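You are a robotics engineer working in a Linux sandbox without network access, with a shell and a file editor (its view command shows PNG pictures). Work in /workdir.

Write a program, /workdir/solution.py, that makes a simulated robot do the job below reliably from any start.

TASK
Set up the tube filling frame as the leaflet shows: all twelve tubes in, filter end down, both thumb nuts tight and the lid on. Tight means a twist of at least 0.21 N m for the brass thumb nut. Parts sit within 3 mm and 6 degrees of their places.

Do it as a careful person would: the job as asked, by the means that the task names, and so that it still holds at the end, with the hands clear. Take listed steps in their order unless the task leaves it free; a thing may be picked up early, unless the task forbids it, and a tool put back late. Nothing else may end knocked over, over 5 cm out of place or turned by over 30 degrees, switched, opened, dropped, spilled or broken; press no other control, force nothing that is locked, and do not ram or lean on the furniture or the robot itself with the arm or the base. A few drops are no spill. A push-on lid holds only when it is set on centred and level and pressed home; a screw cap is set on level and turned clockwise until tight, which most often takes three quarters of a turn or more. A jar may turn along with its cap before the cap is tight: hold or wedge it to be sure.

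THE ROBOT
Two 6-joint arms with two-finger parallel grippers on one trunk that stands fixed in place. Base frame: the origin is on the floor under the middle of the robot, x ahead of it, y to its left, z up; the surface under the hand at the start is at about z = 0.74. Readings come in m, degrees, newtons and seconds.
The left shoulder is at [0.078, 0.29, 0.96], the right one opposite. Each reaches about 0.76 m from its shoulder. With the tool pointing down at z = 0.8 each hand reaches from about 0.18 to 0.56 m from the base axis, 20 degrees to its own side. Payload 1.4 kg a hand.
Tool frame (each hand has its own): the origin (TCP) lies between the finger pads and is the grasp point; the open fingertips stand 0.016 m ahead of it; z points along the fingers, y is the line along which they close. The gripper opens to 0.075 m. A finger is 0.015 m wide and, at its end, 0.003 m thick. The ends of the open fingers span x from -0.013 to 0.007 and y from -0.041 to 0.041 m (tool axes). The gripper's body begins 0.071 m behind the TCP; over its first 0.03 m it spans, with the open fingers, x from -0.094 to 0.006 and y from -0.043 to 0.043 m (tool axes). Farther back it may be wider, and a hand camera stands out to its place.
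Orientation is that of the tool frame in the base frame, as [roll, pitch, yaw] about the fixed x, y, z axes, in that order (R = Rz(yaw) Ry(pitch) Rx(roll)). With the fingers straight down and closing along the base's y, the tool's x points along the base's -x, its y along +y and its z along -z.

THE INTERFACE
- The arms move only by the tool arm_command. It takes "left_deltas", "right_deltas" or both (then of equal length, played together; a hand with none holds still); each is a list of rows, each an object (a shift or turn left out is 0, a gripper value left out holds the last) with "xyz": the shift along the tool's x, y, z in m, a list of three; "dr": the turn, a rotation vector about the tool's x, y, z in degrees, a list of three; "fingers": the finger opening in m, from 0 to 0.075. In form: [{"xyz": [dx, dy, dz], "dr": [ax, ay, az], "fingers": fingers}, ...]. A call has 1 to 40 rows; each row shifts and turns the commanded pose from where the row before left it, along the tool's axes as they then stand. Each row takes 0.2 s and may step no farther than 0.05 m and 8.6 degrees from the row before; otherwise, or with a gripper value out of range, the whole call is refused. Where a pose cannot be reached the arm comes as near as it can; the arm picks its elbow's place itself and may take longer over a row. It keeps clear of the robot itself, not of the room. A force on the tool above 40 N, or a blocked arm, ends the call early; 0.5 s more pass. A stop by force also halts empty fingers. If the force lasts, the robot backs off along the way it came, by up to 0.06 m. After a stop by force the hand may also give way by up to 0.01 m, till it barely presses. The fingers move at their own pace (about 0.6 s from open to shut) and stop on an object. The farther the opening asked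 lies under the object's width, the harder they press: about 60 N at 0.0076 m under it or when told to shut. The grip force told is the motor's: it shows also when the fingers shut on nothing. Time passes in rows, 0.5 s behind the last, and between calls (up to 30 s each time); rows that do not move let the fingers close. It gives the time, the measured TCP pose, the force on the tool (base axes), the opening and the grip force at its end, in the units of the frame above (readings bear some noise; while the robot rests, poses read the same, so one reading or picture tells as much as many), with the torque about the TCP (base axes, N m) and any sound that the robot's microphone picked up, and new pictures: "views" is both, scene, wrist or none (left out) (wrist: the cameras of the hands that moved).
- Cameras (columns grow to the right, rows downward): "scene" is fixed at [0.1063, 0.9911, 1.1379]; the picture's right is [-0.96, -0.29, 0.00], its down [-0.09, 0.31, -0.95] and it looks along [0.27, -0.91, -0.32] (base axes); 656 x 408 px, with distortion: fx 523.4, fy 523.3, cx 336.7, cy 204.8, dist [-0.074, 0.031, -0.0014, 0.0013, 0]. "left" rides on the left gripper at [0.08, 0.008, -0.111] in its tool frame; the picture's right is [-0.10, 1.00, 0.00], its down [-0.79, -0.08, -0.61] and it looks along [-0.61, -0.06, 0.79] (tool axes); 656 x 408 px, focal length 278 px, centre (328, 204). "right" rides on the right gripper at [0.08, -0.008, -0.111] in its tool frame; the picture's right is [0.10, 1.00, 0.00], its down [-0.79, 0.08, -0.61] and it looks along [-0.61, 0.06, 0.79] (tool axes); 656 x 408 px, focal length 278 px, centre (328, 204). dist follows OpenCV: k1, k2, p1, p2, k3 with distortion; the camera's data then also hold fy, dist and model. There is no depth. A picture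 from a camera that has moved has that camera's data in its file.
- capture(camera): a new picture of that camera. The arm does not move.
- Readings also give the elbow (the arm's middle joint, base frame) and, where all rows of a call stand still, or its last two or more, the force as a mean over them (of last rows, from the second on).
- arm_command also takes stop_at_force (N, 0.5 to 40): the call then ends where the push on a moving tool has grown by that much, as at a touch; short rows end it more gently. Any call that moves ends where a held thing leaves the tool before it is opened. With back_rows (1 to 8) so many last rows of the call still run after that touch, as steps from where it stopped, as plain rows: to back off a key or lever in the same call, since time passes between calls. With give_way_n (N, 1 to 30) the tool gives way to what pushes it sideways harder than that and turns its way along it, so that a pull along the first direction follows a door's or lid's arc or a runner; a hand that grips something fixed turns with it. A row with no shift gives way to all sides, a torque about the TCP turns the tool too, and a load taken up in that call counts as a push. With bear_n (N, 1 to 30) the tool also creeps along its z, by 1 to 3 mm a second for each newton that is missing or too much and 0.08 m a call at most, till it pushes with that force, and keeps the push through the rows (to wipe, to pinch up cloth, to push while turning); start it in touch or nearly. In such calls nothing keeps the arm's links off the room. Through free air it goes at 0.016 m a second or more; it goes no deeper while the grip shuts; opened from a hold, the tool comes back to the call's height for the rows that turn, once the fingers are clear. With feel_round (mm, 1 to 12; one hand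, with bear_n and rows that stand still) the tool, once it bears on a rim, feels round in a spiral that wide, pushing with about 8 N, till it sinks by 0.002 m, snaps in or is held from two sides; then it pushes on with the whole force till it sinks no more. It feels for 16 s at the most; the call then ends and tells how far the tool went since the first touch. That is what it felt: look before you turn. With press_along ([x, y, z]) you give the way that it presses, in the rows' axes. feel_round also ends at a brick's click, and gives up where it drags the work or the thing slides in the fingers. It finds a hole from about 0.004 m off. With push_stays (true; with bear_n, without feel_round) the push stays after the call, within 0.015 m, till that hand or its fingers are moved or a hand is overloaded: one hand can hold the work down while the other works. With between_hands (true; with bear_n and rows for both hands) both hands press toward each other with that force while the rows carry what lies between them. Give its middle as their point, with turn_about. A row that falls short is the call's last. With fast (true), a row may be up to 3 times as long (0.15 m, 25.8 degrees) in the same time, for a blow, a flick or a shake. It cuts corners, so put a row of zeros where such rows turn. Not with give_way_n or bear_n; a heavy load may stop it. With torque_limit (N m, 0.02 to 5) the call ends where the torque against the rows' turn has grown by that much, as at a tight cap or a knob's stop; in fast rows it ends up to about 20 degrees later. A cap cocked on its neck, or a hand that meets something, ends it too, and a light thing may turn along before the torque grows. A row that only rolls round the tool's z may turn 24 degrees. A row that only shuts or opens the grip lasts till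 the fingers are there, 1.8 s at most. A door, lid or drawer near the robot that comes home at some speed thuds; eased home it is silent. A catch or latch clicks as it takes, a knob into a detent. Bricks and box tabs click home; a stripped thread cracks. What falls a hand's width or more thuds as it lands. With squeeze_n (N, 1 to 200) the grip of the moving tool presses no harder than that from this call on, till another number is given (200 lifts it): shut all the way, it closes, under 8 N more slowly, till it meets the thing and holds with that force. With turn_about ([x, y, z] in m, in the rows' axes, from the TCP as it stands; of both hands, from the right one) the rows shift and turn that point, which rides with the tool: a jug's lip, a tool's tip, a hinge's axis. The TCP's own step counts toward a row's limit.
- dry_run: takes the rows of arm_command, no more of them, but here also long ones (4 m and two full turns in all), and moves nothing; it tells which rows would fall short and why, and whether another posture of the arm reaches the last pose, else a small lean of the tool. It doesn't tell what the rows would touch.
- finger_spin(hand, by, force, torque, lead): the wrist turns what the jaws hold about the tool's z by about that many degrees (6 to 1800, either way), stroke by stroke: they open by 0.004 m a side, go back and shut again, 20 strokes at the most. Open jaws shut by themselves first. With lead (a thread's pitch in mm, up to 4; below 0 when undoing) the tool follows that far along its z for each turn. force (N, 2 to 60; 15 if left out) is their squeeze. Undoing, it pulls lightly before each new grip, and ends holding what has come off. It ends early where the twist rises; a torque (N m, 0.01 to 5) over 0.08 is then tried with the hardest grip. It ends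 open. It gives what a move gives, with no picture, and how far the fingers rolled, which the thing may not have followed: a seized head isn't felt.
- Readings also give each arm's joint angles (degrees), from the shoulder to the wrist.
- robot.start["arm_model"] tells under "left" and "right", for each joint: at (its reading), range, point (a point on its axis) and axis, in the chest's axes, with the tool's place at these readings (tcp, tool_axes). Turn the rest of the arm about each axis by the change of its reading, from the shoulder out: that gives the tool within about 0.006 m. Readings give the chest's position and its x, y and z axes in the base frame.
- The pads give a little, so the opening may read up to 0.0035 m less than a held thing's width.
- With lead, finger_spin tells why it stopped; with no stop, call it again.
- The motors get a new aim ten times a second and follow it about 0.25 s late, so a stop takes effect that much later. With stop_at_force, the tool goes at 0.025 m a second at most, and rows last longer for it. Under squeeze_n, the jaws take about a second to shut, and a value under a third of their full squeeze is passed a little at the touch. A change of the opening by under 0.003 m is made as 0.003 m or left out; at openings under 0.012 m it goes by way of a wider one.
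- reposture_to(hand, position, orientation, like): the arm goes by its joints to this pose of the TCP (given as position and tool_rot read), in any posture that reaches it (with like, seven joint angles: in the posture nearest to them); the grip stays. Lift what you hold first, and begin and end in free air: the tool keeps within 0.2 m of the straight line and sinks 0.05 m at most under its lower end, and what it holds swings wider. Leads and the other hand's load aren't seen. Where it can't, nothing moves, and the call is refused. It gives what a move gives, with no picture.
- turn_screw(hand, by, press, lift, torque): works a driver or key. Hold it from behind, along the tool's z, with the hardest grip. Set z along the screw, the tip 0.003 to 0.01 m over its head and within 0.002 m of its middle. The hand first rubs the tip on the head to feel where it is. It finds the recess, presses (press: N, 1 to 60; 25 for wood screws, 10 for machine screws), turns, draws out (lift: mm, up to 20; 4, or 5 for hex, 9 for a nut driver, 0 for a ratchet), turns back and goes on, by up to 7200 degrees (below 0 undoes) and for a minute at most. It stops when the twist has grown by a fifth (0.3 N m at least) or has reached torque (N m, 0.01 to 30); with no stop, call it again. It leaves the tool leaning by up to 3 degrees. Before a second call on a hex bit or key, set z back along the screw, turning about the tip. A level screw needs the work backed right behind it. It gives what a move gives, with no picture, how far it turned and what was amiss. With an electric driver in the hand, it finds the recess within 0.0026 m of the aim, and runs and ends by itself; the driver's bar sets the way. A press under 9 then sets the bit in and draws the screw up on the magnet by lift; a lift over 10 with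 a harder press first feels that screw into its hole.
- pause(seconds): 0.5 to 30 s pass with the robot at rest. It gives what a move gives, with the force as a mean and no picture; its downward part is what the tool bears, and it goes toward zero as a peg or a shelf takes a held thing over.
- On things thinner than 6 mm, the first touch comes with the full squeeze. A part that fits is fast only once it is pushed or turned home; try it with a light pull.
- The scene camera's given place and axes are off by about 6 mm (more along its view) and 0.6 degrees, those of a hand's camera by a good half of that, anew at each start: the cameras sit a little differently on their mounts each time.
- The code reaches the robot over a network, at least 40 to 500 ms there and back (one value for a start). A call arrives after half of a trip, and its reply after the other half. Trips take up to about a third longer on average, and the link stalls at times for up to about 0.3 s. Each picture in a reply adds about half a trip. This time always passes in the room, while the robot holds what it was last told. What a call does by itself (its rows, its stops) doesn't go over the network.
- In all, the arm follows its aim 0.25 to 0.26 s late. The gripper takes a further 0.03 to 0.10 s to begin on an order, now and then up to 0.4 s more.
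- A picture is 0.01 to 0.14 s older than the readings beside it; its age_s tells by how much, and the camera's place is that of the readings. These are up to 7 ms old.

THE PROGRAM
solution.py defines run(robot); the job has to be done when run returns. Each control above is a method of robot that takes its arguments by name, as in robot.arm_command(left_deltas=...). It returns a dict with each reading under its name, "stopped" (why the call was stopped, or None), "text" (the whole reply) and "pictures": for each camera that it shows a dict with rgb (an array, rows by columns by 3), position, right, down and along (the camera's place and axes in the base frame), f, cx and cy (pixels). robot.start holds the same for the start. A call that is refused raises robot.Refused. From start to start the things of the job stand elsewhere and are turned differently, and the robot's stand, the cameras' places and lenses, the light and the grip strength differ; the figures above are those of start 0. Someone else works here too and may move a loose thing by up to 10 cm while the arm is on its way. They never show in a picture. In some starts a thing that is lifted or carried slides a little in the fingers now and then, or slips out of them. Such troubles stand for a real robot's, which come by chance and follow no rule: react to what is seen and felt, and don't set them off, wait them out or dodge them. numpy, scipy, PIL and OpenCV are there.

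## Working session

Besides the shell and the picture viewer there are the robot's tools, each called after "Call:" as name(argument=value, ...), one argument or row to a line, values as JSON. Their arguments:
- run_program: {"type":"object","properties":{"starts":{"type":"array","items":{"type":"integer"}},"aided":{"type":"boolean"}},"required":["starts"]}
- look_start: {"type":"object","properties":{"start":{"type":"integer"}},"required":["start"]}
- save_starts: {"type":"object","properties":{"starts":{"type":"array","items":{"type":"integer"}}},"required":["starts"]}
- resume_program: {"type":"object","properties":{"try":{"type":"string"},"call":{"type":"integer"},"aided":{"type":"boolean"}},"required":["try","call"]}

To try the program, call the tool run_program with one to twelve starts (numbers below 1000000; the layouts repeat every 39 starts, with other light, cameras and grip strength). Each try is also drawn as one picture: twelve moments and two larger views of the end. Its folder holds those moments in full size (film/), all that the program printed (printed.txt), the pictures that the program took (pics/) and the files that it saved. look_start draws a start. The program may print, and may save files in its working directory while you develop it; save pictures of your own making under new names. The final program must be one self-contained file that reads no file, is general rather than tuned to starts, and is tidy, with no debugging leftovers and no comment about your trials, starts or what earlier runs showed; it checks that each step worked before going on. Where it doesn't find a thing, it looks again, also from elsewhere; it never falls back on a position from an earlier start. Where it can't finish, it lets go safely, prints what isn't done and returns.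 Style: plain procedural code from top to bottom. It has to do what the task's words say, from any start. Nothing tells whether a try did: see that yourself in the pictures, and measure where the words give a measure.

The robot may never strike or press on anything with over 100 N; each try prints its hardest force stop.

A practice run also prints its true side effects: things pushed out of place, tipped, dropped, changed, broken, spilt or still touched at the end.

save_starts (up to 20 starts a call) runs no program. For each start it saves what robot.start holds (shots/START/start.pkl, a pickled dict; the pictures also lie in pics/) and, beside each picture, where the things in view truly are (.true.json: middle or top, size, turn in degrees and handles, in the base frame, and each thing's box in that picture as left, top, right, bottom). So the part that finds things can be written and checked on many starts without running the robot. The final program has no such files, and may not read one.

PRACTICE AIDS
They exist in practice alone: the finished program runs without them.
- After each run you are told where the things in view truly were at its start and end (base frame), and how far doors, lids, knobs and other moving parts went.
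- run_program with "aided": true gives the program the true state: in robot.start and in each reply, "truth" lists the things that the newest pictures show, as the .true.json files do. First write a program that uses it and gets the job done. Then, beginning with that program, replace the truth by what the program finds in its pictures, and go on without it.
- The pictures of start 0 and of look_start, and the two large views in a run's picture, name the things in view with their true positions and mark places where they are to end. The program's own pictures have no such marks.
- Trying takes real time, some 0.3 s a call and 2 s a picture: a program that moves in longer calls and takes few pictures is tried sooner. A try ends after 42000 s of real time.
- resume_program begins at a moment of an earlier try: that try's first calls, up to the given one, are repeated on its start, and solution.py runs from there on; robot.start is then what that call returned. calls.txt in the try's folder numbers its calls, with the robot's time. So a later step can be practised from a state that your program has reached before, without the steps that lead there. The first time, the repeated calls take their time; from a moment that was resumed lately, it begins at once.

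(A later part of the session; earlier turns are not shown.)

```bash
cd /workdir; cat src/a_core.py; cat src/c_space.py
```

```text
"""Set up the tube filling frame: pad, block, twelve tubes, sleeves, tray, thumb nuts and lid.

Lengths are in mm, angles in radians, and z counts from the table top. One Kalman filter holds the errors of both
arms and the poses of all parts; every picture of a hand camera corrects it by the parts' edges.
"""
import itertools

import cv2
import numpy as np
from scipy.spatial.transform import Rotation

DEG = np.pi / 180
TABLE_HEIGHT = 740.0
SIDE = {"left": 1, "right": -1}
OTHER = {"left": "right", "right": "left"}
S = {}

# ---------------------------------------------------------------- rigid motions


def shift(x=0.0, y=0.0, z=0.0):
    x, y, z = np.broadcast_arrays(x, y, z)
    pose = np.tile(np.eye(4), x.shape + (1, 1))
    pose[..., 0, 3], pose[..., 1, 3], pose[..., 2, 3] = x, y, z
    return pose


def turn(axis, angle):
    pose = np.tile(np.eye(4), np.shape(angle) + (1, 1))
    i, j = (axis + 1) % 3, (axis + 2) % 3
    pose[..., i, i] = pose[..., j, j] = np.cos(angle)
    pose[..., j, i], pose[..., i, j] = np.sin(angle), -np.sin(angle)
    return pose


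def flat(x, y, yaw=0.0):
    return shift(x, y) @ turn(2, yaw)


def inverse(pose):
    result = pose.copy()
    result[..., :3, :3] = np.swapaxes(pose[..., :3, :3], -1, -2)
    result[..., :3, 3] = -(pose[..., None, :3, 3] @ pose[..., :3, :3])[..., 0, :]
    return result


def apply(pose, points):
    points = np.asarray(points, float)
    if points.ndim == 1:
        return pose[..., :3, :3] @ points + pose[..., :3, 3]
    return points @ np.swapaxes(pose[..., :3, :3], -1, -2) + pose[..., None, :3, 3]


def to_pose(step):
    pose = shift(*step[3:])
    pose[:3, :3] = cv2.Rodrigues(np.array(step[:3], float))[0]
    return pose


def to_step(pose):
    return np.r_[Rotation.from_matrix(pose[:3, :3]).as_rotvec(), pose[:3, 3]]


def adjoint(pose):
    matrix = np.zeros((6, 6))
    matrix[:3, :3] = matrix[3:, 3:] = pose[:3, :3]
    matrix[3:, :3] = np.cross(pose[:3, 3], pose[:3, :3].T).T
    return matrix


def length(vectors):
    return np.linalg.norm(vectors, axis=-1)


def unit(vectors):
    return vectors / (length(vectors)[..., None] + 1e-12)


def heading(pose):
    return np.arctan2(pose[..., 1, 0], pose[..., 0, 0])


def wrap(angle, period=2 * np.pi):
    return (angle + period / 2) % period - period / 2


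def spread(turns, shifts):
    """Six standard deviations from degrees and mm."""
    return np.r_[np.broadcast_to(turns, 3) * DEG, np.broadcast_to(shifts, 3)]


# ---------------------------------------------------------------- arms

SHOULDER = {hand: shift(60, 300 * side, 220) for hand, side in SIDE.items()}
LINKS = (shift(), shift(20), shift(0, 0, 264), shift(-60, 0, 245), shift(0, 0, 74), shift())
AXES = (2, 1, 1, 1, 0, 2)
WRIST_TO_TCP = shift(44, 0, 166.3)
JOINT_LOW = np.array([-125, -80, -90, -84, -84, -113]) * DEG
# near the straight arm a degree of the elbow gives little reach, so there it counts for less room
ELBOW_ROOM = np.array([(-60, 14, 22, 31.5, 52, 165), (-120, -5.5, -4, 0, 16, 129)]) * DEG
JOINT_HIGH = np.array([125, 112, 165, 84, 84, 113]) * DEG
LINK_MASSES = [(1, (0, 0, 130), 1.4), (2, (-50, 0, 120), 1.0), (3, (20, 0, 50), 0.45), (4, (0, 0, 30), 0.4),
               (5, (5, 0, 80), 0.65)]
OFFSET, SAG, STAND, MOUNT, PLAY = (slice(i, i + 6) for i in range(0, 30, 6))
ARM_SLOT = {"left": slice(0, 30), "right": slice(30, 60)}
PLAY_SPREAD = np.array([0.08, 0.07, 0.07, 0.14, 0.14, 0.22]) * DEG
ARM_MEAN = np.r_[np.array([0, 0.3, 0, 0, 0, 0, 0, 0.04, 0.04, 0.65, 0.9, 0.3, 0, -0.85, 0]) * DEG, np.zeros(15)]
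ARM_SPREAD = np.r_[np.array([1, 0.6, 0.8, 3, 2, 3, 0.01, 0.04, 0.04, 0.3, 0.4, 0.3]) * DEG,
                   spread(0.3, (8, 5, 3)), spread(0.35, 4), PLAY_SPREAD]


def link_frames(hand, joints):
    frames, pose = [], SHOULDER[hand]
    for i in range(6):
        pose = pose @ LINKS[i] @ turn(AXES[i], joints[..., i])
        frames.append(pose)
    return frames + [pose @ WRIST_TO_TCP]


def ideal_joints(hand, pose):
    """Joint angles of a faultless arm for tool poses. Out of reach, the elbow's angle falls on below its range."""
    wrist = inverse(SHOULDER[hand]) @ pose @ inverse(WRIST_TO_TCP)
    azimuth = np.arctan2(wrist[..., 1, 3], wrist[..., 0, 3])
    local = turn(2, -azimuth) @ wrist
    pitch = np.arctan2(local[..., 0, 2], local[..., 2, 2]) % (2 * np.pi)
    out, up = local[..., 0, 3] - 20 - 74 * np.sin(pitch), local[..., 2, 3] - 74 * np.cos(pitch)
    upper, fore = 264, np.hypot(60, 245)
    cosine = (out ** 2 + up ** 2 - upper ** 2 - fore ** 2) / (2 * upper * fore)
    bend = np.arccos(cosine.clip(-1, 1))
    shoulder = np.arctan2(out, up) - np.arctan2(fore * np.sin(bend), upper + fore * np.cos(bend))
    elbow = bend + np.arctan2(60, 245) - np.maximum(cosine - 1, 0)
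    return np.stack([azimuth, shoulder, elbow, pitch - shoulder - elbow, -np.arcsin(local[..., 1, 2].clip(-1, 1)),
                     np.arctan2(local[..., 1, 0], local[..., 1, 1])], -1)


def gravity_torques(hand, joints, masses):
    frames, torques = link_frames(hand, joints), np.zeros(6)
    origins, axes = np.array(frames)[:6, :3, 3], np.array(frames)[range(6), :3, AXES]
    for link, point, mass in masses:
        levers = apply(frames[link], point) - origins
        torques[:link + 1] += 0.00981 * mass * (levers[:, 0] * axes[:, 1] - levers[:, 1] * axes[:, 0])[:link + 1]
    return torques


def loads(hand):
    return [(6, S["pose"][name][:3, 3], MASS[kind(name)]) for name in children(hand)]


def weight_torques(hand, joints):
    return gravity_torques(hand, joints, LINK_MASSES + loads(hand))


def stand_error(hand):
    return SHOULDER[hand] @ to_pose(S["arms"][ARM_SLOT[hand]][STAND]) @ inverse(SHOULDER[hand])


def true_tool(hand, joints):
    """The tool's true pose at these joint readings, and how it depends on the filter's state."""
    errors, torques, stand = S["arms"][ARM_SLOT[hand]], weight_torques(hand, joints), stand_error(hand)
    frames = [stand @ f for f in link_frames(hand, joints + errors[OFFSET] + errors[SAG] * torques + errors[PLAY])]
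    axes = np.array([frames[i][:3, AXES[i]] for i in range(6)])
    twists = np.c_[axes, np.cross([f[:3, 3] for f in frames[:6]], axes)].T
    jacobian = np.zeros((6, len(S["cov"])))
    jacobian[:, ARM_SLOT[hand]] = np.c_[twists, twists * torques, adjoint(SHOULDER[hand]), np.zeros((6, 6)), twists]
    return frames[6], jacobian


def true_camera(view):
    hand = view["hand"]
    pose, jacobian = true_tool(hand, view["joints"])
    pose = pose @ S["mount"][hand] @ to_pose(S["arms"][ARM_SLOT[hand]][MOUNT])
    jacobian[:, ARM_SLOT[hand]][:, MOUNT] = adjoint(pose)
    return pose, jacobian


def tool(hand):
    return true_tool(hand, S["joints"][hand])[0]


def true_joints(hand, poses):
    return ideal_joints(hand, inverse(stand_error(hand)) @ poses)


def joint_room(hand, angles):
    """How far true joint angles lie inside their limits."""
    readings = angles - S["arms"][ARM_SLOT[hand]][OFFSET]
    room = np.minimum(readings - JOINT_LOW, JOINT_HIGH - readings).min(-1)
    return np.minimum(room, np.interp(angles[..., 2], *ELBOW_ROOM))


def readings_at(hand, angles):
    errors = S["arms"][ARM_SLOT[hand]]
    joints = angles - errors[OFFSET] - errors[PLAY]
    return joints - errors[SAG] * weight_torques(hand, joints)


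def joints_for(hand, pose):
    """The joint readings at which the tool truly has this pose."""
    return readings_at(hand, true_joints(hand, pose))


# ---------------------------------------------------------------- parts

WOOD, BLUE, RED, BRASS, YELLOW, CORK, PALE, PAPER, BLACK, LIGHT, ANY = range(11)
POSTS = (-112, 112)
POST_TOP = 151
BLOCK_HOLES = [(28 * i - 70, y) for i in range(6) for y in (-14, 14)]
RACK_HOLES = [(32 * i - 80, y) for i in range(6) for y in (-18, 18)]
# form, colour, x, y, half length or radius, half width, bottom and top; a plate shows only the outline of its top,
# and a wall only the outer side of that
SOLIDS = {
    "base": [("box", BLUE, 0, 0, 134.7, 39.4, 0.8, 14.5)] + [("rod", ANY, x, 0, 4, 4, 15, 149.6) for x in POSTS],
    "pad": [("box", RED, 0, 0, 128, 28, 0.5, 8)],
    "block": [("box", PALE, 0, 0, 128, 28, 0.6, 30)],
    "rack": [("box", ANY, 0, 0, 100, 37, 0, 29.5)],
    "tube": [("rod", PAPER, 0, 0, 3.92, 3.92, 30, 100), ("rod", CORK, 0, 0, 3.92, 3.92, 0, 30)],
    "sleeve": [("rod", BLACK, 0, 0, 11, 11, 0.3, 71)],
    "tray": [("plate", PALE, 0, 0, 127.8, 27.6, 0, 8.5)]
    + [("wall", PALE, 0, y, 88, 1.4, 9, 22.4) for y in (-26.4, 26.4)]
    + [("wall", ANY, x, 0, 1.2, 25, 9, 22.4) for x in (-86.2, 86.2)],
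    "nut": [("rod", BRASS, 0, 0, 14.25, 14.25, 16, 27), ("rod", BRASS, 0, 0, 9, 9, 0, 16)],
    "lid": [("plate", YELLOW, 0, 0, 88, 28, 0, 10), ("rod", BLACK, 0, 0, 9.9, 9.9, 10, 29.3)],
}
# x, y, radius and height of the holes' mouths
HOLES = {
    "pad": [(x, 0, 4.6, 7.5) for x in POSTS],
    "block": [(x, 0, 4.4, 29) for x in POSTS] + [(x, y, 4.3, 28.9) for x, y in BLOCK_HOLES],
    "sleeve": [(0, 0, 4.6, 71)],
    "tray": [(x, 0, 4.2, 8.6) for x in POSTS] + [(x, y, 8.8, 8.6) for x, y in BLOCK_HOLES],
    "nut": [(0, 0, 4.5, 27)],
}
MASS = {"base": 0, "pad": 0.13, "block": 0.45, "tube": 0, "sleeve": 0.03, "tray": 0.35, "nut": 0.06, "lid": 0.06}
TUBES = [f"tube {i + 1}" for i in range(12)]
SLEEVES, NUTS = ["sleeve 1", "sleeve 2"], ["nut 1", "nut 2"]
PARTS = ["base", "pad", "lid", "block", "tray", "rack"] + NUTS + SLEEVES + TUBES
PART_SLOT = {name: slice(60 + 6 * i, 66 + 6 * i) for i, name in enumerate(PARTS)}
LONG_PARTS = ("pad", "block", "tray")


def kind(name):
    return name.split()[0]


def children(parent):
    return [name for name, holder in S["parent"].items() if holder == parent]


def family(name):
    return [name] + [member for child in children(name) for member in family(child)]


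def where(name):
    """A part's pose in the room. Each pose is kept relative to what carries the part."""
    if name is None:
        return np.eye(4)
    if name in SIDE:
        return tool(name)
    return where(S["parent"][name]) @ S["pose"][name]


def where_with_jacobian(name):
    if name is None:
        return np.eye(4), np.zeros((6, len(S["cov"])))
    if name in SIDE:
        return true_tool(name, S["joints"][name])
    pose, jacobian = where_with_jacobian(S["parent"][name])
    pose = pose @ S["pose"][name]
    jacobian[:, PART_SLOT[name]] = adjoint(pose)
    return pose, jacobian


def loosen(name, deviations, frame=None):
    """Add doubt to a part's pose, given about the axes of a frame in the room (by default level, at the part)."""
    pose = where(name)
    if frame is None:
        frame = flat(pose[0, 3], pose[1, 3], heading(pose)) @ shift(0, 0, pose[2, 3])
    factor = adjoint(inverse(pose) @ frame) * deviations
    S["cov"][PART_SLOT[name], PART_SLOT[name]] += factor @ factor.T


def set_pose(name, parent, pose, deviations, frame=None):
    S["parent"][name], S["pose"][name] = parent, inverse(where(parent)) @ pose
    S["cov"][PART_SLOT[name]] = S["cov"][:, PART_SLOT[name]] = 0
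    loosen(name, deviations, frame)


def on_table(degrees, distance):
    return spread((0.05, 0.05, degrees), (distance, distance, 0.2))


def correct(change):
    S["arms"] += change[:60]
    for name in S["pose"]:
        S["pose"][name] = S["pose"][name] @ to_pose(change[PART_SLOT[name]])


def age_filter(hand, travel, amount=1):
    """The play in the joints changes when the arm moves."""
    keep = np.exp(-travel / (12 * DEG))
    slot = np.arange(60)[ARM_SLOT[hand]]
    play, offset = slot[PLAY], slot[OFFSET]
    S["arms"][play] *= keep
    S["cov"][play] *= keep
    S["cov"][:, play] *= keep
    S["cov"][play, play] += (1 - keep ** 2) * (amount * PLAY_SPREAD) ** 2
    S["cov"][offset, offset] += (1 - keep ** 2) * (0.2 * PLAY_SPREAD) ** 2


def note_readings(reply):
    S["reply"] = reply
    for hand in SIDE:
        pose = shift(*(1000 * np.array(reply[hand + "_position"]) - (0, 0, TABLE_HEIGHT)))
        pose[:3, :3] = Rotation.from_euler("xyz", reply[hand + "_tool_rot"], degrees=True).as_matrix()
        joints = ideal_joints(hand, pose)
        if hand in S["joints"]:
            travel = length(joints - S["joints"][hand])
            age_filter(hand, travel + min(10 * travel, 1.5 * DEG))
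        S["joints"][hand], S["opening"][hand] = joints, 1000 * reply[hand + "_opening"]


def begin(robot):
    S.clear()
    S.update(robot=robot, arms=np.tile(ARM_MEAN, 2), parent={}, pose={}, joints={}, opening={}, mount={}, fits={},
             cov=np.diag(np.r_[ARM_SPREAD, ARM_SPREAD, np.zeros(6 * len(PARTS))] ** 2),
             wood={hand: np.array([0.19, 0.29, 5.0]) for hand in SIDE})
    note_readings(robot.start)
    S.update(aim=dict(S["joints"]), slack={hand: np.zeros(6) for hand in SIDE}, inland=None, doubted=set(), last={},
             bias={hand: np.zeros(6) for hand in SIDE}, lead={}, hold={}, random=np.random.default_rng(0))
    for hand in SIDE:
        picture = robot.start["pictures"][hand]
        camera = shift(*(1000 * np.array(picture["position"]) - (0, 0, TABLE_HEIGHT)))
        camera[:3, :3] = Rotation.from_matrix(np.array([picture[k] for k in ("right", "down", "along")]).T).as_matrix()
        S["mount"][hand] = inverse(link_frames(hand, S["joints"][hand])[6]) @ camera


# ---------------------------------------------------------------- free space

CELL, GRID_CORNER, GRID_SHAPE = 2.0, np.array([-100.0, -800.0]), (550, 850)
GRID = np.dstack([*(GRID_CORNER[:, None, None] + CELL * np.indices(GRID_SHAPE)), np.zeros(GRID_SHAPE)])
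# margins sideways and upward: for grasps, for narrow ways, for wide ways, and round the centres of the arm's balls
MARGINS = ((4, 0.9), (12, 12), (24, 25), (56, 55))
SMALL_PARTS_TOP = 60
HAND_BALLS = np.array([(-44, 0, -120, 45), (-45, 0, -60, 68), (-12, 0, -10, 45), (45, 0, -120, 25), (88, 0, -120, 25)])
BALL_RADII = np.r_[[radius for _, _, radius in ARM_BALLS], HAND_BALLS[:, 3]]


def cells(points):
    index = ((points[..., :2] - GRID_CORNER) / CELL + 0.5).astype(int)
    return index[..., 0].clip(0, GRID_SHAPE[0] - 1), index[..., 1].clip(0, GRID_SHAPE[1] - 1)


def distance_from(mask):
    return CELL * cv2.distanceTransform((~mask).astype(np.uint8), cv2.DIST_L2, 5)


def lattice(low, high, spacing):
    """Points on the faces of a box."""
    axes = [np.linspace(a, b, int(np.ceil((b - a) / spacing)) + 1) for a, b in zip(low, high)]
    points = np.stack(np.meshgrid(*axes), -1).reshape(-1, 3)
    return points[((points == low) | (points == high)).any(1)]


def solid_points(solid):
    form, _, x, y, half_x, half_y, bottom, top = solid
    if form != "rod":
        return lattice((x - half_x, y - half_y, bottom), (x + half_x, y + half_y, top), 14)
    return np.array([(x + half_x * np.cos(a), y + half_y * np.sin(a), z) for a in np.arange(12) * np.pi / 6
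                     for z in np.linspace(bottom, top, 4)])


PART_POINTS = {part: [solid_points(solid) for solid in solids] for part, solids in SOLIDS.items()}
BODY_POINTS = np.vstack([lattice(low, high, 11) for low, high in HAND_BOXES])
FINGER_POINTS = np.array([(x, y, z) for z in (16, 12, 8, 3, -2, -8, -14, -21, -29, -37, -45, -53, -61)
                          for front, back, thickness in [[np.interp(-z, -FINGER[:, 0], row) for row in FINGER.T[1:]]]
                          for x in np.linspace(back, front, 2 + int((front - back) / 9)) for y in (0, thickness)])


def hand_points(hand, opening):
    finger = FINGER_POINTS + (0, opening / 2, 0)
    return np.vstack([finger, finger * (1, -1, 1), BODY_POINTS * (1, SIDE[hand], 1)])


def part_points(name):
    """Points on a part and on all that it carries, in its own frame."""
    return np.vstack(PART_POINTS[kind(name)] + [apply(S["pose"][child], part_points(child)) for child in children(name)])


def carrier(name):
    """The hand that carries a part, or None."""
    return name if name is None or name in SIDE else carrier(S["parent"][name])


def part_heights(names):
    heights = np.zeros(GRID_SHAPE, np.float32)
    shapes = [apply(where(name), points) for name in names for points in PART_POINTS[kind(name)]]
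    for points in sorted(shapes, key=lambda shape: shape[:, 2].max()):
        hull = cv2.convexHull(((points[:, :2] - GRID_CORNER)[:, ::-1] * 16 / CELL).round().astype(np.int32))
        cv2.fillConvexPoly(heights, hull, float(points[:, 2].max()), shift=4)
    return heights


def standing(skip=()):
    return [name for name in S["pose"] if carrier(name) is None and name not in skip]


def with_robot(heights):
    x, y = GRID[..., 0], GRID[..., 1]
    return np.where(x > 170, heights, np.where((x < 100) & (abs(y) < 70), 900, 150)).astype(np.float32)


def map_table(views):
    """Find the bare table by its wood. What stands behind it is taken to be tall, the more so the farther back."""
    votes, chances = np.zeros((2,) + GRID_SHAPE)
    for view in views:
        points = apply(inverse(view["camera"]), GRID)
        index = pixel_index(view, project(view, points))
        seen = (points[..., 2] > 50) & (length(points) < 2.8 * view["camera"][2, 3]) & ~known_pixels(view, ())[index]
        votes += seen & (view["maps"][WOOD][index] > 0.6)
        chances += seen
    wood = (votes > 0.3 * chances) | (distance_from(part_heights(standing()) > 0) < 12)
    wood = distance_from(distance_from(distance_from(wood) > 3) > 12) < 9
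    contours = cv2.findContours(wood.astype(np.uint8), cv2.RETR_EXTERNAL, cv2.CHAIN_APPROX_NONE)[0]
    bare = cv2.fillPoly(np.zeros(GRID_SHAPE, np.uint8), [max(contours, key=cv2.contourArea)], 1) > 0
    behind = ~bare & (bare.cumsum(0) > 0)
    aside = ~bare.any(0)
    heights = np.where(behind, np.minimum(100 + 2.5 * distance_from(~behind), 300), 110 * aside)
    S.update(ground=with_robot(heights), inland=distance_from(~bare) - distance_from(bare), chances=chances)


def obstacles(skip=()):
    """For each margin, the height that a point has to keep."""
    heights, maps, reached = np.maximum(S["ground"], part_heights(standing(skip))), [], 0
    disc = np.hypot(*np.indices((5, 5)) - 2) < 2.3
    for sideways, upward in MARGINS:
        heights, reached = cv2.dilate(heights, disc.astype(np.uint8), iterations=(sideways - reached) // 4), sideways
        maps.append(np.maximum(heights, SMALL_PARTS_TOP * (sideways == 24)) + upward)
    return maps


def balls(hand, angles):
    centres = [arm_balls(hand, angles), apply(link_frames(hand, angles)[6], HAND_BALLS[:, :3])]
    return apply(stand_error(hand), np.concatenate(centres, -2))


def tool_poses(hand, angles):
    return stand_error(hand) @ link_frames(hand, angles)[6]


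def angles_now(hand):
    return true_joints(hand, tool(hand))


def crowding(hand, angles, points, maps, level):
    """For rows of joint angles, how many of these tool points and of the arm's balls come too near to things."""
    places = apply(tool_poses(hand, angles).astype(np.float32), points)
    centres = balls(hand, angles)[:, :len(ARM_BALLS)]
    lower = np.where((points[:, 2] < -10) & (level == 0), 4, 0)
    at_shoulder = (length(places[..., :2] - SHOULDER[hand][:2, 3]) < 95) & (places[..., 2] < 290)
    return ((at_shoulder | (places[..., 2] - lower < maps[level][cells(places)])).sum(1)
            + (centres[..., 2] < maps[3][cells(centres)]).sum(1))


def arm_gap(hand, angles):
    """For rows of joint angles, the gap to the other arm and to what that carries."""
    other = OTHER[hand]
    held = [apply(where(name), part_points(name)[::9]) for name in children(other)]
    centres = np.vstack([balls(other, angles_now(other))] + held)
    radii = np.r_[BALL_RADII, np.zeros(len(centres) - len(BALL_RADII))]
    return (length(balls(hand, angles)[:, :, None] - centres) - BALL_RADII[:, None] - radii).min((1, 2))


def line(start, end, step=3 * DEG):
    return np.linspace(start, end, 2 + int(abs(end - start).max() / step))


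def straight(hand, start, end):
    """Joint angles along a straight way of the tool."""
    step = to_step(inverse(start) @ end)
    count = 2 + int(length(step[3:]) / 8 + length(step[:3]) / (3 * DEG))
    return true_joints(hand, np.array([start @ to_pose(share * step) for share in np.linspace(0, 1, count)]))


def way_out(hand, pose, points, maps, level):
    """The way from a pose up into free air, as joint angles. Where it has to, it bends toward the shoulder."""
    rises, inward = np.arange(0, 240, 8), unit(SHOULDER[hand][:2, 3] - pose[:2, 3])
    room = min(0, joint_room(hand, true_joints(hand, pose)))
    bends = ((0, 0), (0.25, 40), (0.25, 16), (0.7, 40), (0.7, 16), (1.5, 40), (0.7, 0))
    for least_room, (slope, knee) in itertools.product((room - 0.2 * DEG, max(room - 2.5 * DEG, -3.5 * DEG)), bends):
        angles = true_joints(hand, shift(*np.outer(inward, slope * np.maximum(rises - knee, 0)), rises) @ pose)
        angles = angles[np.cumprod(joint_room(hand, angles) > least_room) > 0]
        free = np.flatnonzero(crowding(hand, angles, points, maps, level) == 0)
        if len(free) and not (slope and crowding(hand, angles[1 + knee // 8:free[0] + 1], points, maps, 0).any()):
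            return angles[:free[0] + 1]
    return None


def connect(hand, start, end, points, maps, level):
    """Legs in joint space from one free posture to another, found by growing a random tree from each."""
    least_gap = min(60, *arm_gap(hand, np.array([start, end])) - 1)

    def free(first, second):
        angles = line(first, second, 2 * DEG)
        return all((crowding(hand, some, points, maps, level) == 0).all() and (arm_gap(hand, some) > least_gap).all()
                   for some in (angles[::-5], angles))

    def nearest(tree, angles):
        return tree[length((np.array([way[-1] for way in tree]) - angles) * (1, 1, 1, 0.6, 0.5, 0.3)).argmin()]

    trees, random = ([[start]], [[end]]), np.random.default_rng(0)
    way = [start, end] if free(start, end) else None
    for attempt in range(0 if way else 900):
        target = start + random.uniform(-0.2, 1.2) * (end - start) + random.normal((0, -0.4, 0, 0, 0, 0), 0.3)
        target[3] = np.pi - random.uniform(-10, 55) * DEG - target[1] - target[2]
        branch = nearest(trees[attempt % 2], target)
        target = branch[-1] + (target - branch[-1]) * min(1, random.uniform(0.1, 0.9) / length(target - branch[-1]))
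        if joint_room(hand, target) > 0 and free(branch[-1], target):
            trees[attempt % 2].append(branch + [target])
            other = nearest(trees[1 - attempt % 2], target)
            if free(target, other[-1]):
                way = (branch + [target] + other[::-1])[::-1 if attempt % 2 else 1]
                break
    legs = []
    while way and len(way) > 1:
        last = next((i for i in range(len(way) - 1, 1, -1) if free(way[0], way[i])), 1)
        legs, way = legs + [line(way[0], way[last])], way[last:]
    return legs


def ways(hand, poses, opening):
    """For wide margins and then for narrow ones: the ways out of these poses, with what is needed to join them."""
    maps = obstacles()
    held = [apply(S["pose"][name], part_points(name)) for name in children(hand)]
    points = np.vstack([hand_points(hand, opening)] + held)
    for level in (2, 1):
        legs = [way_out(hand, pose, points, maps, level) for pose in poses]
        if all(leg is not None for leg in legs):
            yield legs, (points, maps, level)


def above(hand, pose, opening):
    """The nearest pose in free air over this one."""
    for (leg,), _ in ways(hand, [pose], opening):
        return tool_poses(hand, leg[-1])
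    raise RuntimeError(f"no free air over the {hand} hand's goal")


def route(hand, goal, opening):
    """Legs in joint space that take the hand and its load out, across and down to a pose."""
    for (out, back), space in ways(hand, (tool(hand), goal), opening):
        across = connect(hand, out[-1], back[-1], *space)
        if across:
            return [out] + across + [back[::-1]]
    raise RuntimeError(f"no free way for the {hand} hand")
```

```bash
cd /workdir; cat dev/harness.py dev/sm.py dev/ed.py dev/sim.py dev/build.py dev/dbg.py
```

```text
"""dev wrapper: logs calls, snapshots the state at each picture, traces functions"""
import pickle,shutil,time,sys,importlib.util,traceback,numpy as np,cv2,os,glob
np.set_printoptions(precision=1,suppress=True,linewidth=200)
TRUE={'filling frame base':'base','red rubber pad':'pad','white tube block':'block','black sleeve':'sleeve','cork-tipped tube':'tube','funnel tray':'tray','yellow lid':'lid','brass thumb nut':'nut','wooden tube rack':'rack'}
class Proxy:
    def __init__(s,robot,m): s.r=robot;s.m=m;s.n=0;s.start=robot.start;s.Refused=robot.Refused;s.f=open('log.pkl','wb');s.t=0
    def __getattr__(s,k):
        def call(**a):
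            r=getattr(s.r,k)(**a);s.n+=1;s.t=r.get('time_s',s.t)
            pickle.dump(dict(n=s.n,call=k,args=a,reply={x:y for x,y in r.items() if x not in('pictures','arm_model')},aim=dict(s.m.S['aim']),slack=dict(s.m.S['slack'])),s.f);s.f.flush()
            odd=[l for l in r.get('text','').split('\n') if l and not l.startswith(('left_','right_','chest','time_s','taken','truth','stops so far')) and 'joints allow' not in l and 'picture' not in l and 'camera' not in l]
            if odd: s.m.trace('  !',' | '.join(odd).replace('(the readings are from after the stop); the commanded pose is now the measured one','')[:200])
            return r
        return call
def state(m): 
    S=m.S;return {k:(S[k].astype(np.float32) if k=='cov' else S[k]) for k in S if k not in('robot','fits','ground','inland','chances','reply','views')}
def brief(a):
    if isinstance(a,np.ndarray):
        if a.shape==(4,4): return f'<{a[0,3]:.0f},{a[1,3]:.0f},{a[2,3]:.0f}>'
        return np.array2string(a,precision=1) if a.size<5 else f'#{len(a)}'
    if isinstance(a,dict): return '{}' if 'shown' not in a else ''
    if isinstance(a,(list,tuple)): return '('+','.join(brief(x) for x in a[:4])+')'
    if callable(a): return getattr(a,'__name__','f')
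    if isinstance(a,(float,np.floating)): return f'{a:.1f}'
    return str(a)
TRACED='persist draw_in pick put_in_frame put_on_table tow haul thread let_go locate search tighten stroke watch_over recover grip forget detect tow_or_clear'.split()
def load(robot,src='/workdir/dev/main.py'):
    shutil.copy(src,'main_used.py');sp=importlib.util.spec_from_file_location('main','main_used.py');m=importlib.util.module_from_spec(sp);sp.loader.exec_module(m)
    P=Proxy(robot,m);tf=open('trace.txt','w');os.makedirs('snap',exist_ok=True);os.makedirs('ck',exist_ok=True);m.count=0;depth=[0]
    def trace(*a): print(f'c{P.n} p{m.count} t{P.t:.0f}',' '*depth[0],*a,file=tf,flush=True)
    m.trace=trace;mv=m.make_view
    def make_view(hand,pic):
        m.count+=1;cv2.imwrite(f'snap/{m.count:03d}.png',pic['rgb'][...,::-1])
        pickle.dump(dict(S=state(m),hand=hand,call=P.n,pic={k:v for k,v in pic.items() if k!='rgb'},truth=m.S['reply'].get('truth')),open(f'snap/{m.count:03d}.pkl','wb'))
        return mv(hand,pic)
    m.make_view=make_view;mt=m.map_table
    def map_table(v):
        mt(v);np.savez_compressed('table.npz',**{k:m.S[k].astype(np.float16) for k in('ground','inland','chances')})
    m.map_table=map_table
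    def wrap(name):
        f=getattr(m,name)
        def g(*a,**k):
            if name=='detect' and not m.S.get('surveyed'): return f(*a,**k)
            trace(name,*[brief(x) for x in a]);depth[0]+=1
            if name=='persist': m.S['surveyed']=1;pickle.dump(dict(S=state(m),done=list(m.done)),open(f'ck/{P.n}.pkl','wb'))
            try: r=f(*a,**k)
            except RuntimeError as e:
                if not getattr(e,'told',0): trace('RAISE',str(e)[:70]);e.told=1
                raise
            finally: depth[0]-=1
            if name in('grip','haul','stroke'): h=a[0];R=m.S['reply'];trace(' =',r,f"open {m.S['opening'][h]:.1f} {'grip' if name=='grip' else 'G'} {R[h+'_finger_force']} F",R[h+'_contact_force'],'T',R[h+'_torque'])
            if name=='detect': trace(' =',round(r,2))
            return r
        g.__name__=name;setattr(m,name,g)
    for n in TRACED:
        if hasattr(m,n): wrap(n)
    ob=m.observe
    def observe(v):
        r=ob(v);sh=lambda s:' '.join(sorted(n.replace(' ','').replace('tube','t').replace('sleeve','s') for n in s))
        bad=set(m.S['pose'])-v['shown']-v['hidden'];held=''
        for h in m.SIDE:
            for n in m.children(h):
                held+=f" held {n} {'ok' if n in v['shown'] else 'hid' if n in v['hidden'] else 'BAD'} {brief(m.where(n)[:3,3])}"
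        trace(' see',v['hand'][0],len(v['shown']),'bad:',sh(bad),held);return r
    m.observe=observe
    se=m.seat_errors
    def seat_errors(name,seat):
        r=se(name,seat);h=m.carrier(name);k=m.kind(name);d=m.where(name)[:3,3]-(m.where(m.SEATS[k][0])@seat)[:3,3]-(0,0,m.SEATS[k][3])
        rad=m.unit((m.where(name)-m.SHOULDER[h])[:3,3]*(1,1,0));B=np.array([rad,np.cross((0,0,1),rad),(0,0,1)])
        trace(' err',k,B@d,f'side {r[0]:.1f} top {r[1]-m.SEATS[k][3]:.1f}','F',(B@m.S['reply'][h+'_contact_force']));return r
    m.seat_errors=seat_errors
    m.done=[]
    if os.environ.get('SKIPLOST','1')=='1':
        srch=m.search
        def search(name):
            if m.kind(name)!='tube': return srch(name)
            trace('LOST',name);m.set_pose(name,'block',m.where('block')@m.shift(0,-300,-900),m.spread(.1,.1))
        m.search=search
    return m,P
def save(m,name='end.pkl'): pickle.dump(state(m),open(name,'wb'))
def restore(m,P,run,call):
    d=pickle.load(open(f'/workdir/runs/{run}/ck/{call}.pkl','rb'));m.S.clear();m.S.update(d['S']);m.S.setdefault('lead',{});m.S.update(robot=P,fits={},cov=m.S['cov'].astype(float))
    shutil.copy(f'/workdir/runs/{run}/table.npz','table.npz');m.S.update({k:v.astype(np.float32) for k,v in np.load('table.npz').items()})
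    m.note_readings(P.start);m.done[:]=d['done'];P.n=call
def job(robot,upto=None,resume=None,before=None,tubes=12,tight=True):
    m,P=load(robot)
    if resume: restore(m,P,*resume)
    else: m.begin(P)
    if upto: m.STEPS=m.STEPS[:m.STEPS.index(upto)+1]
    m.STEPS=[x for x in m.STEPS if x not in m.TUBES[tubes:] and (tight or not x.startswith('tight'))]
    m.print=lambda *a:m.trace('PRINT',' '.join(map(str,a))[:50])
    try:
        if before: before(m,P)
        m.assemble(m.done)
    except RuntimeError as e: print('FAILED',e)
    except Exception: print(traceback.format_exc()[-900:])
    save(m);print('done to',m.done[-1:],P.n,'calls',round(P.t),'s',round(time.process_time()),'cpu',sum('Trying' in l for l in open('trace.txt')),'retries')
    return m,P
"""summary of a trace: per persist step calls, attempts, oddities"""
import sys,re
for run in sys.argv[1:]:
    out=[];cur=None
    for l in open(f'/workdir/runs/{run}/trace.txt'):
        w=l.split();t=' '.join(w[3:])
        if w[3]=='persist': out.append(f'\n{w[0]} {w[1]} '+t[8:].replace('advance ','')+':')
        elif not out: continue
        elif w[3]=='err' and prev in('see',) and 'after' in state: out.append('['+' '.join(t.split('side')[1].replace('top ','').split('F')[0].split())+' Fz'+t.split()[-1].strip(']')+']');state=''
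        elif w[3]=='err' and state=='': state='after' if float(t.split('top')[1].split()[0])>0 else ''
        elif w[3]=='thread': state=''
        elif w[3]=='=' and 'grip' in t and last=='grip': out.append('g'+t.split('grip')[1].split()[0])
        elif w[3]=='RAISE': out.append(f'!{w[0]}{w[1]}({t[6:50]})')
        elif w[3] in('tow','put_on_table','search','locate','LOST'): out.append(w[3]+':'+''.join(w[4:7])[:12].split('{')[0].split('[')[0])
        elif w[3]=='stroke': out.append('s')
        prev=w[3]
        if w[3] not in('=','!','see'): last=w[3]
    print(run,' '.join(out))
import re
def sub(f,a,b):
    p='/workdir/src/'+f;s=open(p).read();assert s.count(a)==1,(f,s.count(a),a);open(p,'w').write(s.replace(a,b))
def fn(f,name,new):
    """replace a whole top-level function"""
    p='/workdir/src/'+f;s=open(p).read();k=re.search(r'^def '+name+r'\(.*?(?=^\S|\Z)',s[:],re.S|re.M) if 0 else None
    i=s.index('\ndef '+name+'(')+1;j=re.compile(r'\n\n\n(?=\S)|\n*\Z').search(s,i)
    open(p,'w').write(s[:i]+new.strip('\n')+s[j.start():] if new.strip() else s[:i]+s[j.end():])
"""kinematic dry run of the whole job on a saved survey"""
import sys,build
from dbg import *
from mock import Mock
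import types,traceback
def first(run):
    import glob,os
    c=sorted(int(os.path.basename(f)[:-4]) for f in glob.glob(f'/workdir/runs/{run}/ck/*.pkl'))
    return f'ck/{c[0]}.pkl' if c else 'end.pkl'
def dry(run,verbose=0,tubes=True):
    loadstate(run,first(run));m.S['lead']={};m.S['hold']={};R=Mock(m,0);S=m.S;S.update(robot=R,doubted=set(),last={},random=np.random.default_rng(0))
    for h in m.SIDE:
        P=m.link_frames(h,S['joints'][h])[6];R.r[h+'_position']=list((P[:3,3]+(0,0,740))/1000);R.r[h+'_tool_rot']=list(m.Rotation.from_matrix(P[:3,:3]).as_euler('xyz',degrees=True));R.r[h+'_opening']=0
    m.FRICTION[:]=0;m.STIFFNESS[:]=10**8;m.note_readings(R.r);S['aim']=dict(S['joints']);S['bias']={h:np.zeros(6) for h in m.SIDE};S['slack']={h:np.zeros(6) for h in m.SIDE}
    log=[]
    m.make_view=lambda h,p:dict(hand=h)
    def observe(v): v.update(shown=set(m.PARTS),hidden=set());return v
    m.observe=observe
    def grip(h,n): R.r[h+'_opening']=m.WIDTH[m.kind(n)]/1000;S['opening'][h]=m.WIDTH[m.kind(n)]
    m.grip=grip
    def wrap(name,f):
        o=ORIG.setdefault(name,getattr(m,name))
        def g(*a,**k):
            r=o(*a,**k);t=f(r,*a)
            if t: log.append(t)
            return r
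        setattr(m,name,g)
    wrap('draw_in',lambda r,n:'draw')
    wrap('tow',lambda r,n,p,w,pa:f'tow:{n}{len(pa)*12-12}')
    wrap('put_on_table',lambda r,h,n,*a:f'stage:{h[0]}{n}')
    wrap('put_in_frame',lambda r,h,n:r and m.kind(n)!='tube' and f'{h[0]}:{n}'+(f'(drop{S["drop"]:.0f})' if S.get("drop") else ''))
    o=ORIG.setdefault('let_go',m.let_go)
    def let_go(h,n,par,pose,dev): S['drop']=max(0,round(m.where(n)[2,3]-pose[2,3]));return o(h,n,par,pose,dev)
    m.let_go=let_go
    t=time.time();ims=[topview(run)];ok=True
    try:
        m.persist(m.station_base);log.append(f'st{m.station_costs(m.where("base")[None])[0]:.1f}');b=m.where('base');ims=None
        for n in ['pad','block']+['tube']*12+m.SLEEVES+['tray']+m.NUTS+['lid']:
            m.persist(m.advance,m.next_tube() if n=='tube' else n)
            if n in m.NUTS and hasattr(m,'stroke_plan'):
                h,poses=m.stroke_plan(n)[1:];log.append(f'{h[0]}{len(poses)}');S['pose'][n][2,3]=134
    except Exception as e:
        ok=False;log.append(f'FAIL {n if "n" in dir() else ""} {e}')
        if verbose or not isinstance(e,RuntimeError): traceback.print_exc()
    print(run,f'{time.time()-t:.0f}s {R.calls}c',' '.join(log),flush=True)
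    fin=topview(run);pickle.dump({k:v for k,v in S.items() if k!='robot'},open('/tmp/simend.pkl','wb'));b=m.where('base');loadstate(run,first(run))
    return topview(run,[('base',b,(255,255,255))]) if ok else fin
ORIG={}
if __name__=='__main__':
    mont([dry(r,len(sys.argv)==2) for r in sys.argv[1:]],2,'/workdir/v/m.png')
import glob
src=''.join(open(f).read() for f in sorted(glob.glob('/workdir/src/[a-z]_*.py'))).rstrip()+'\n'
open('/workdir/dev/main.py','w').write(src)
import cv2,numpy as np,pickle,time
import main as m
from mont import mont
np.set_printoptions(precision=2,suppress=True,linewidth=170)
def overlay(view,sc=1,names=None,label=''):
    im=view['rgb'].astype(np.uint8)[...,::-1].copy()
    e=cv2.Canny(view['mask'].astype(np.uint8)*255,1,2)>0;im[e]=(255,255,0)
    if sc!=1: im=cv2.resize(im,None,fx=sc,fy=sc,interpolation=cv2.INTER_CUBIC)
    C=m.true_camera(view)[0];B=m.occluders(C)
    for n in names or m.S['pose']:
        L=m.outline(view,n,m.inverse(C)@m.where(n),B)
        if not len(L['pixels']): continue
        o,f=m.find_edges(view,L,2)
        for u,g in zip(L['pixels'],f&(abs(o)<1)): cv2.circle(im,tuple(np.int32(((u+.5)*sc-.5)*8)),6,(0,255,0) if g else (255,0,255),-1,cv2.LINE_AA,3)
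    if label: cv2.putText(im,label,(4,im.shape[0]-8),0,.5,(0,255,255),1)
    return im
def planar(n):
    M=m.where(n);return np.r_[M[:3,3],np.degrees(m.heading(M))]
def loadstate(run,name='end.pkl'):
    d=pickle.load(open(f'/workdir/runs/{run}/{name}','rb'));st=d.get('S',d)
    m.S.clear();m.S.update(st);m.S['cov']=m.S['cov'].astype(float);m.S['fits']={};m.S['inland']=None
    try: m.S.update({k:v.astype(np.float32) for k,v in np.load(f'/workdir/runs/{run}/table.npz').items()})
    except Exception: pass
    return d
def snap(run,n):
    d=loadstate(run,f'snap/{n:03d}.pkl');return m.make_view(d['hand'],dict(d['pic'],rgb=cv2.imread(f'/workdir/runs/{run}/snap/{n:03d}.png')[...,::-1]))
COL=dict(base=(200,90,40),pad=(40,40,220),block=(255,255,255),rack=(90,160,210),tube=(0,0,0),sleeve=(20,20,20),tray=(170,170,170),nut=(0,150,200),lid=(0,230,255))
def topview(label='',marks=()):
    g=m.S['ground'];im=np.dstack([np.clip(150-g*.4,0,255)]*3).astype(np.uint8);im[m.S['inland']>0]=(120,170,140)
    P=lambda p:((np.array(p)[...,:2]-m.GRID_CORNER)[...,::-1]/m.CELL).round().astype(np.int32)
    for n in sorted(m.S['pose'],key=lambda n:m.where(n)[2,3]):
        for pts in m.PART_POINTS[m.kind(n)]:
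            h=cv2.convexHull(P(m.apply(m.where(n),pts)));cv2.fillConvexPoly(im,h,COL[m.kind(n)]);cv2.polylines(im,[h],True,(60,60,60),1)
    for h in m.SIDE:
        for r in (490,534,690): cv2.circle(im,P(m.SHOULDER[h][:3,3]),int(r/2),(255,255,0) if r<600 else (255,0,255),1)
    for n,pose,c in marks:
        cv2.polylines(im,[cv2.convexHull(P(m.apply(pose,m.PART_POINTS[m.kind(n)][0])))],True,c,1)
    im=np.ascontiguousarray(im[::-1,::-1][20:420,50:750]);cv2.putText(im,str(label),(4,16),0,.55,(0,255,255),1);return im
```

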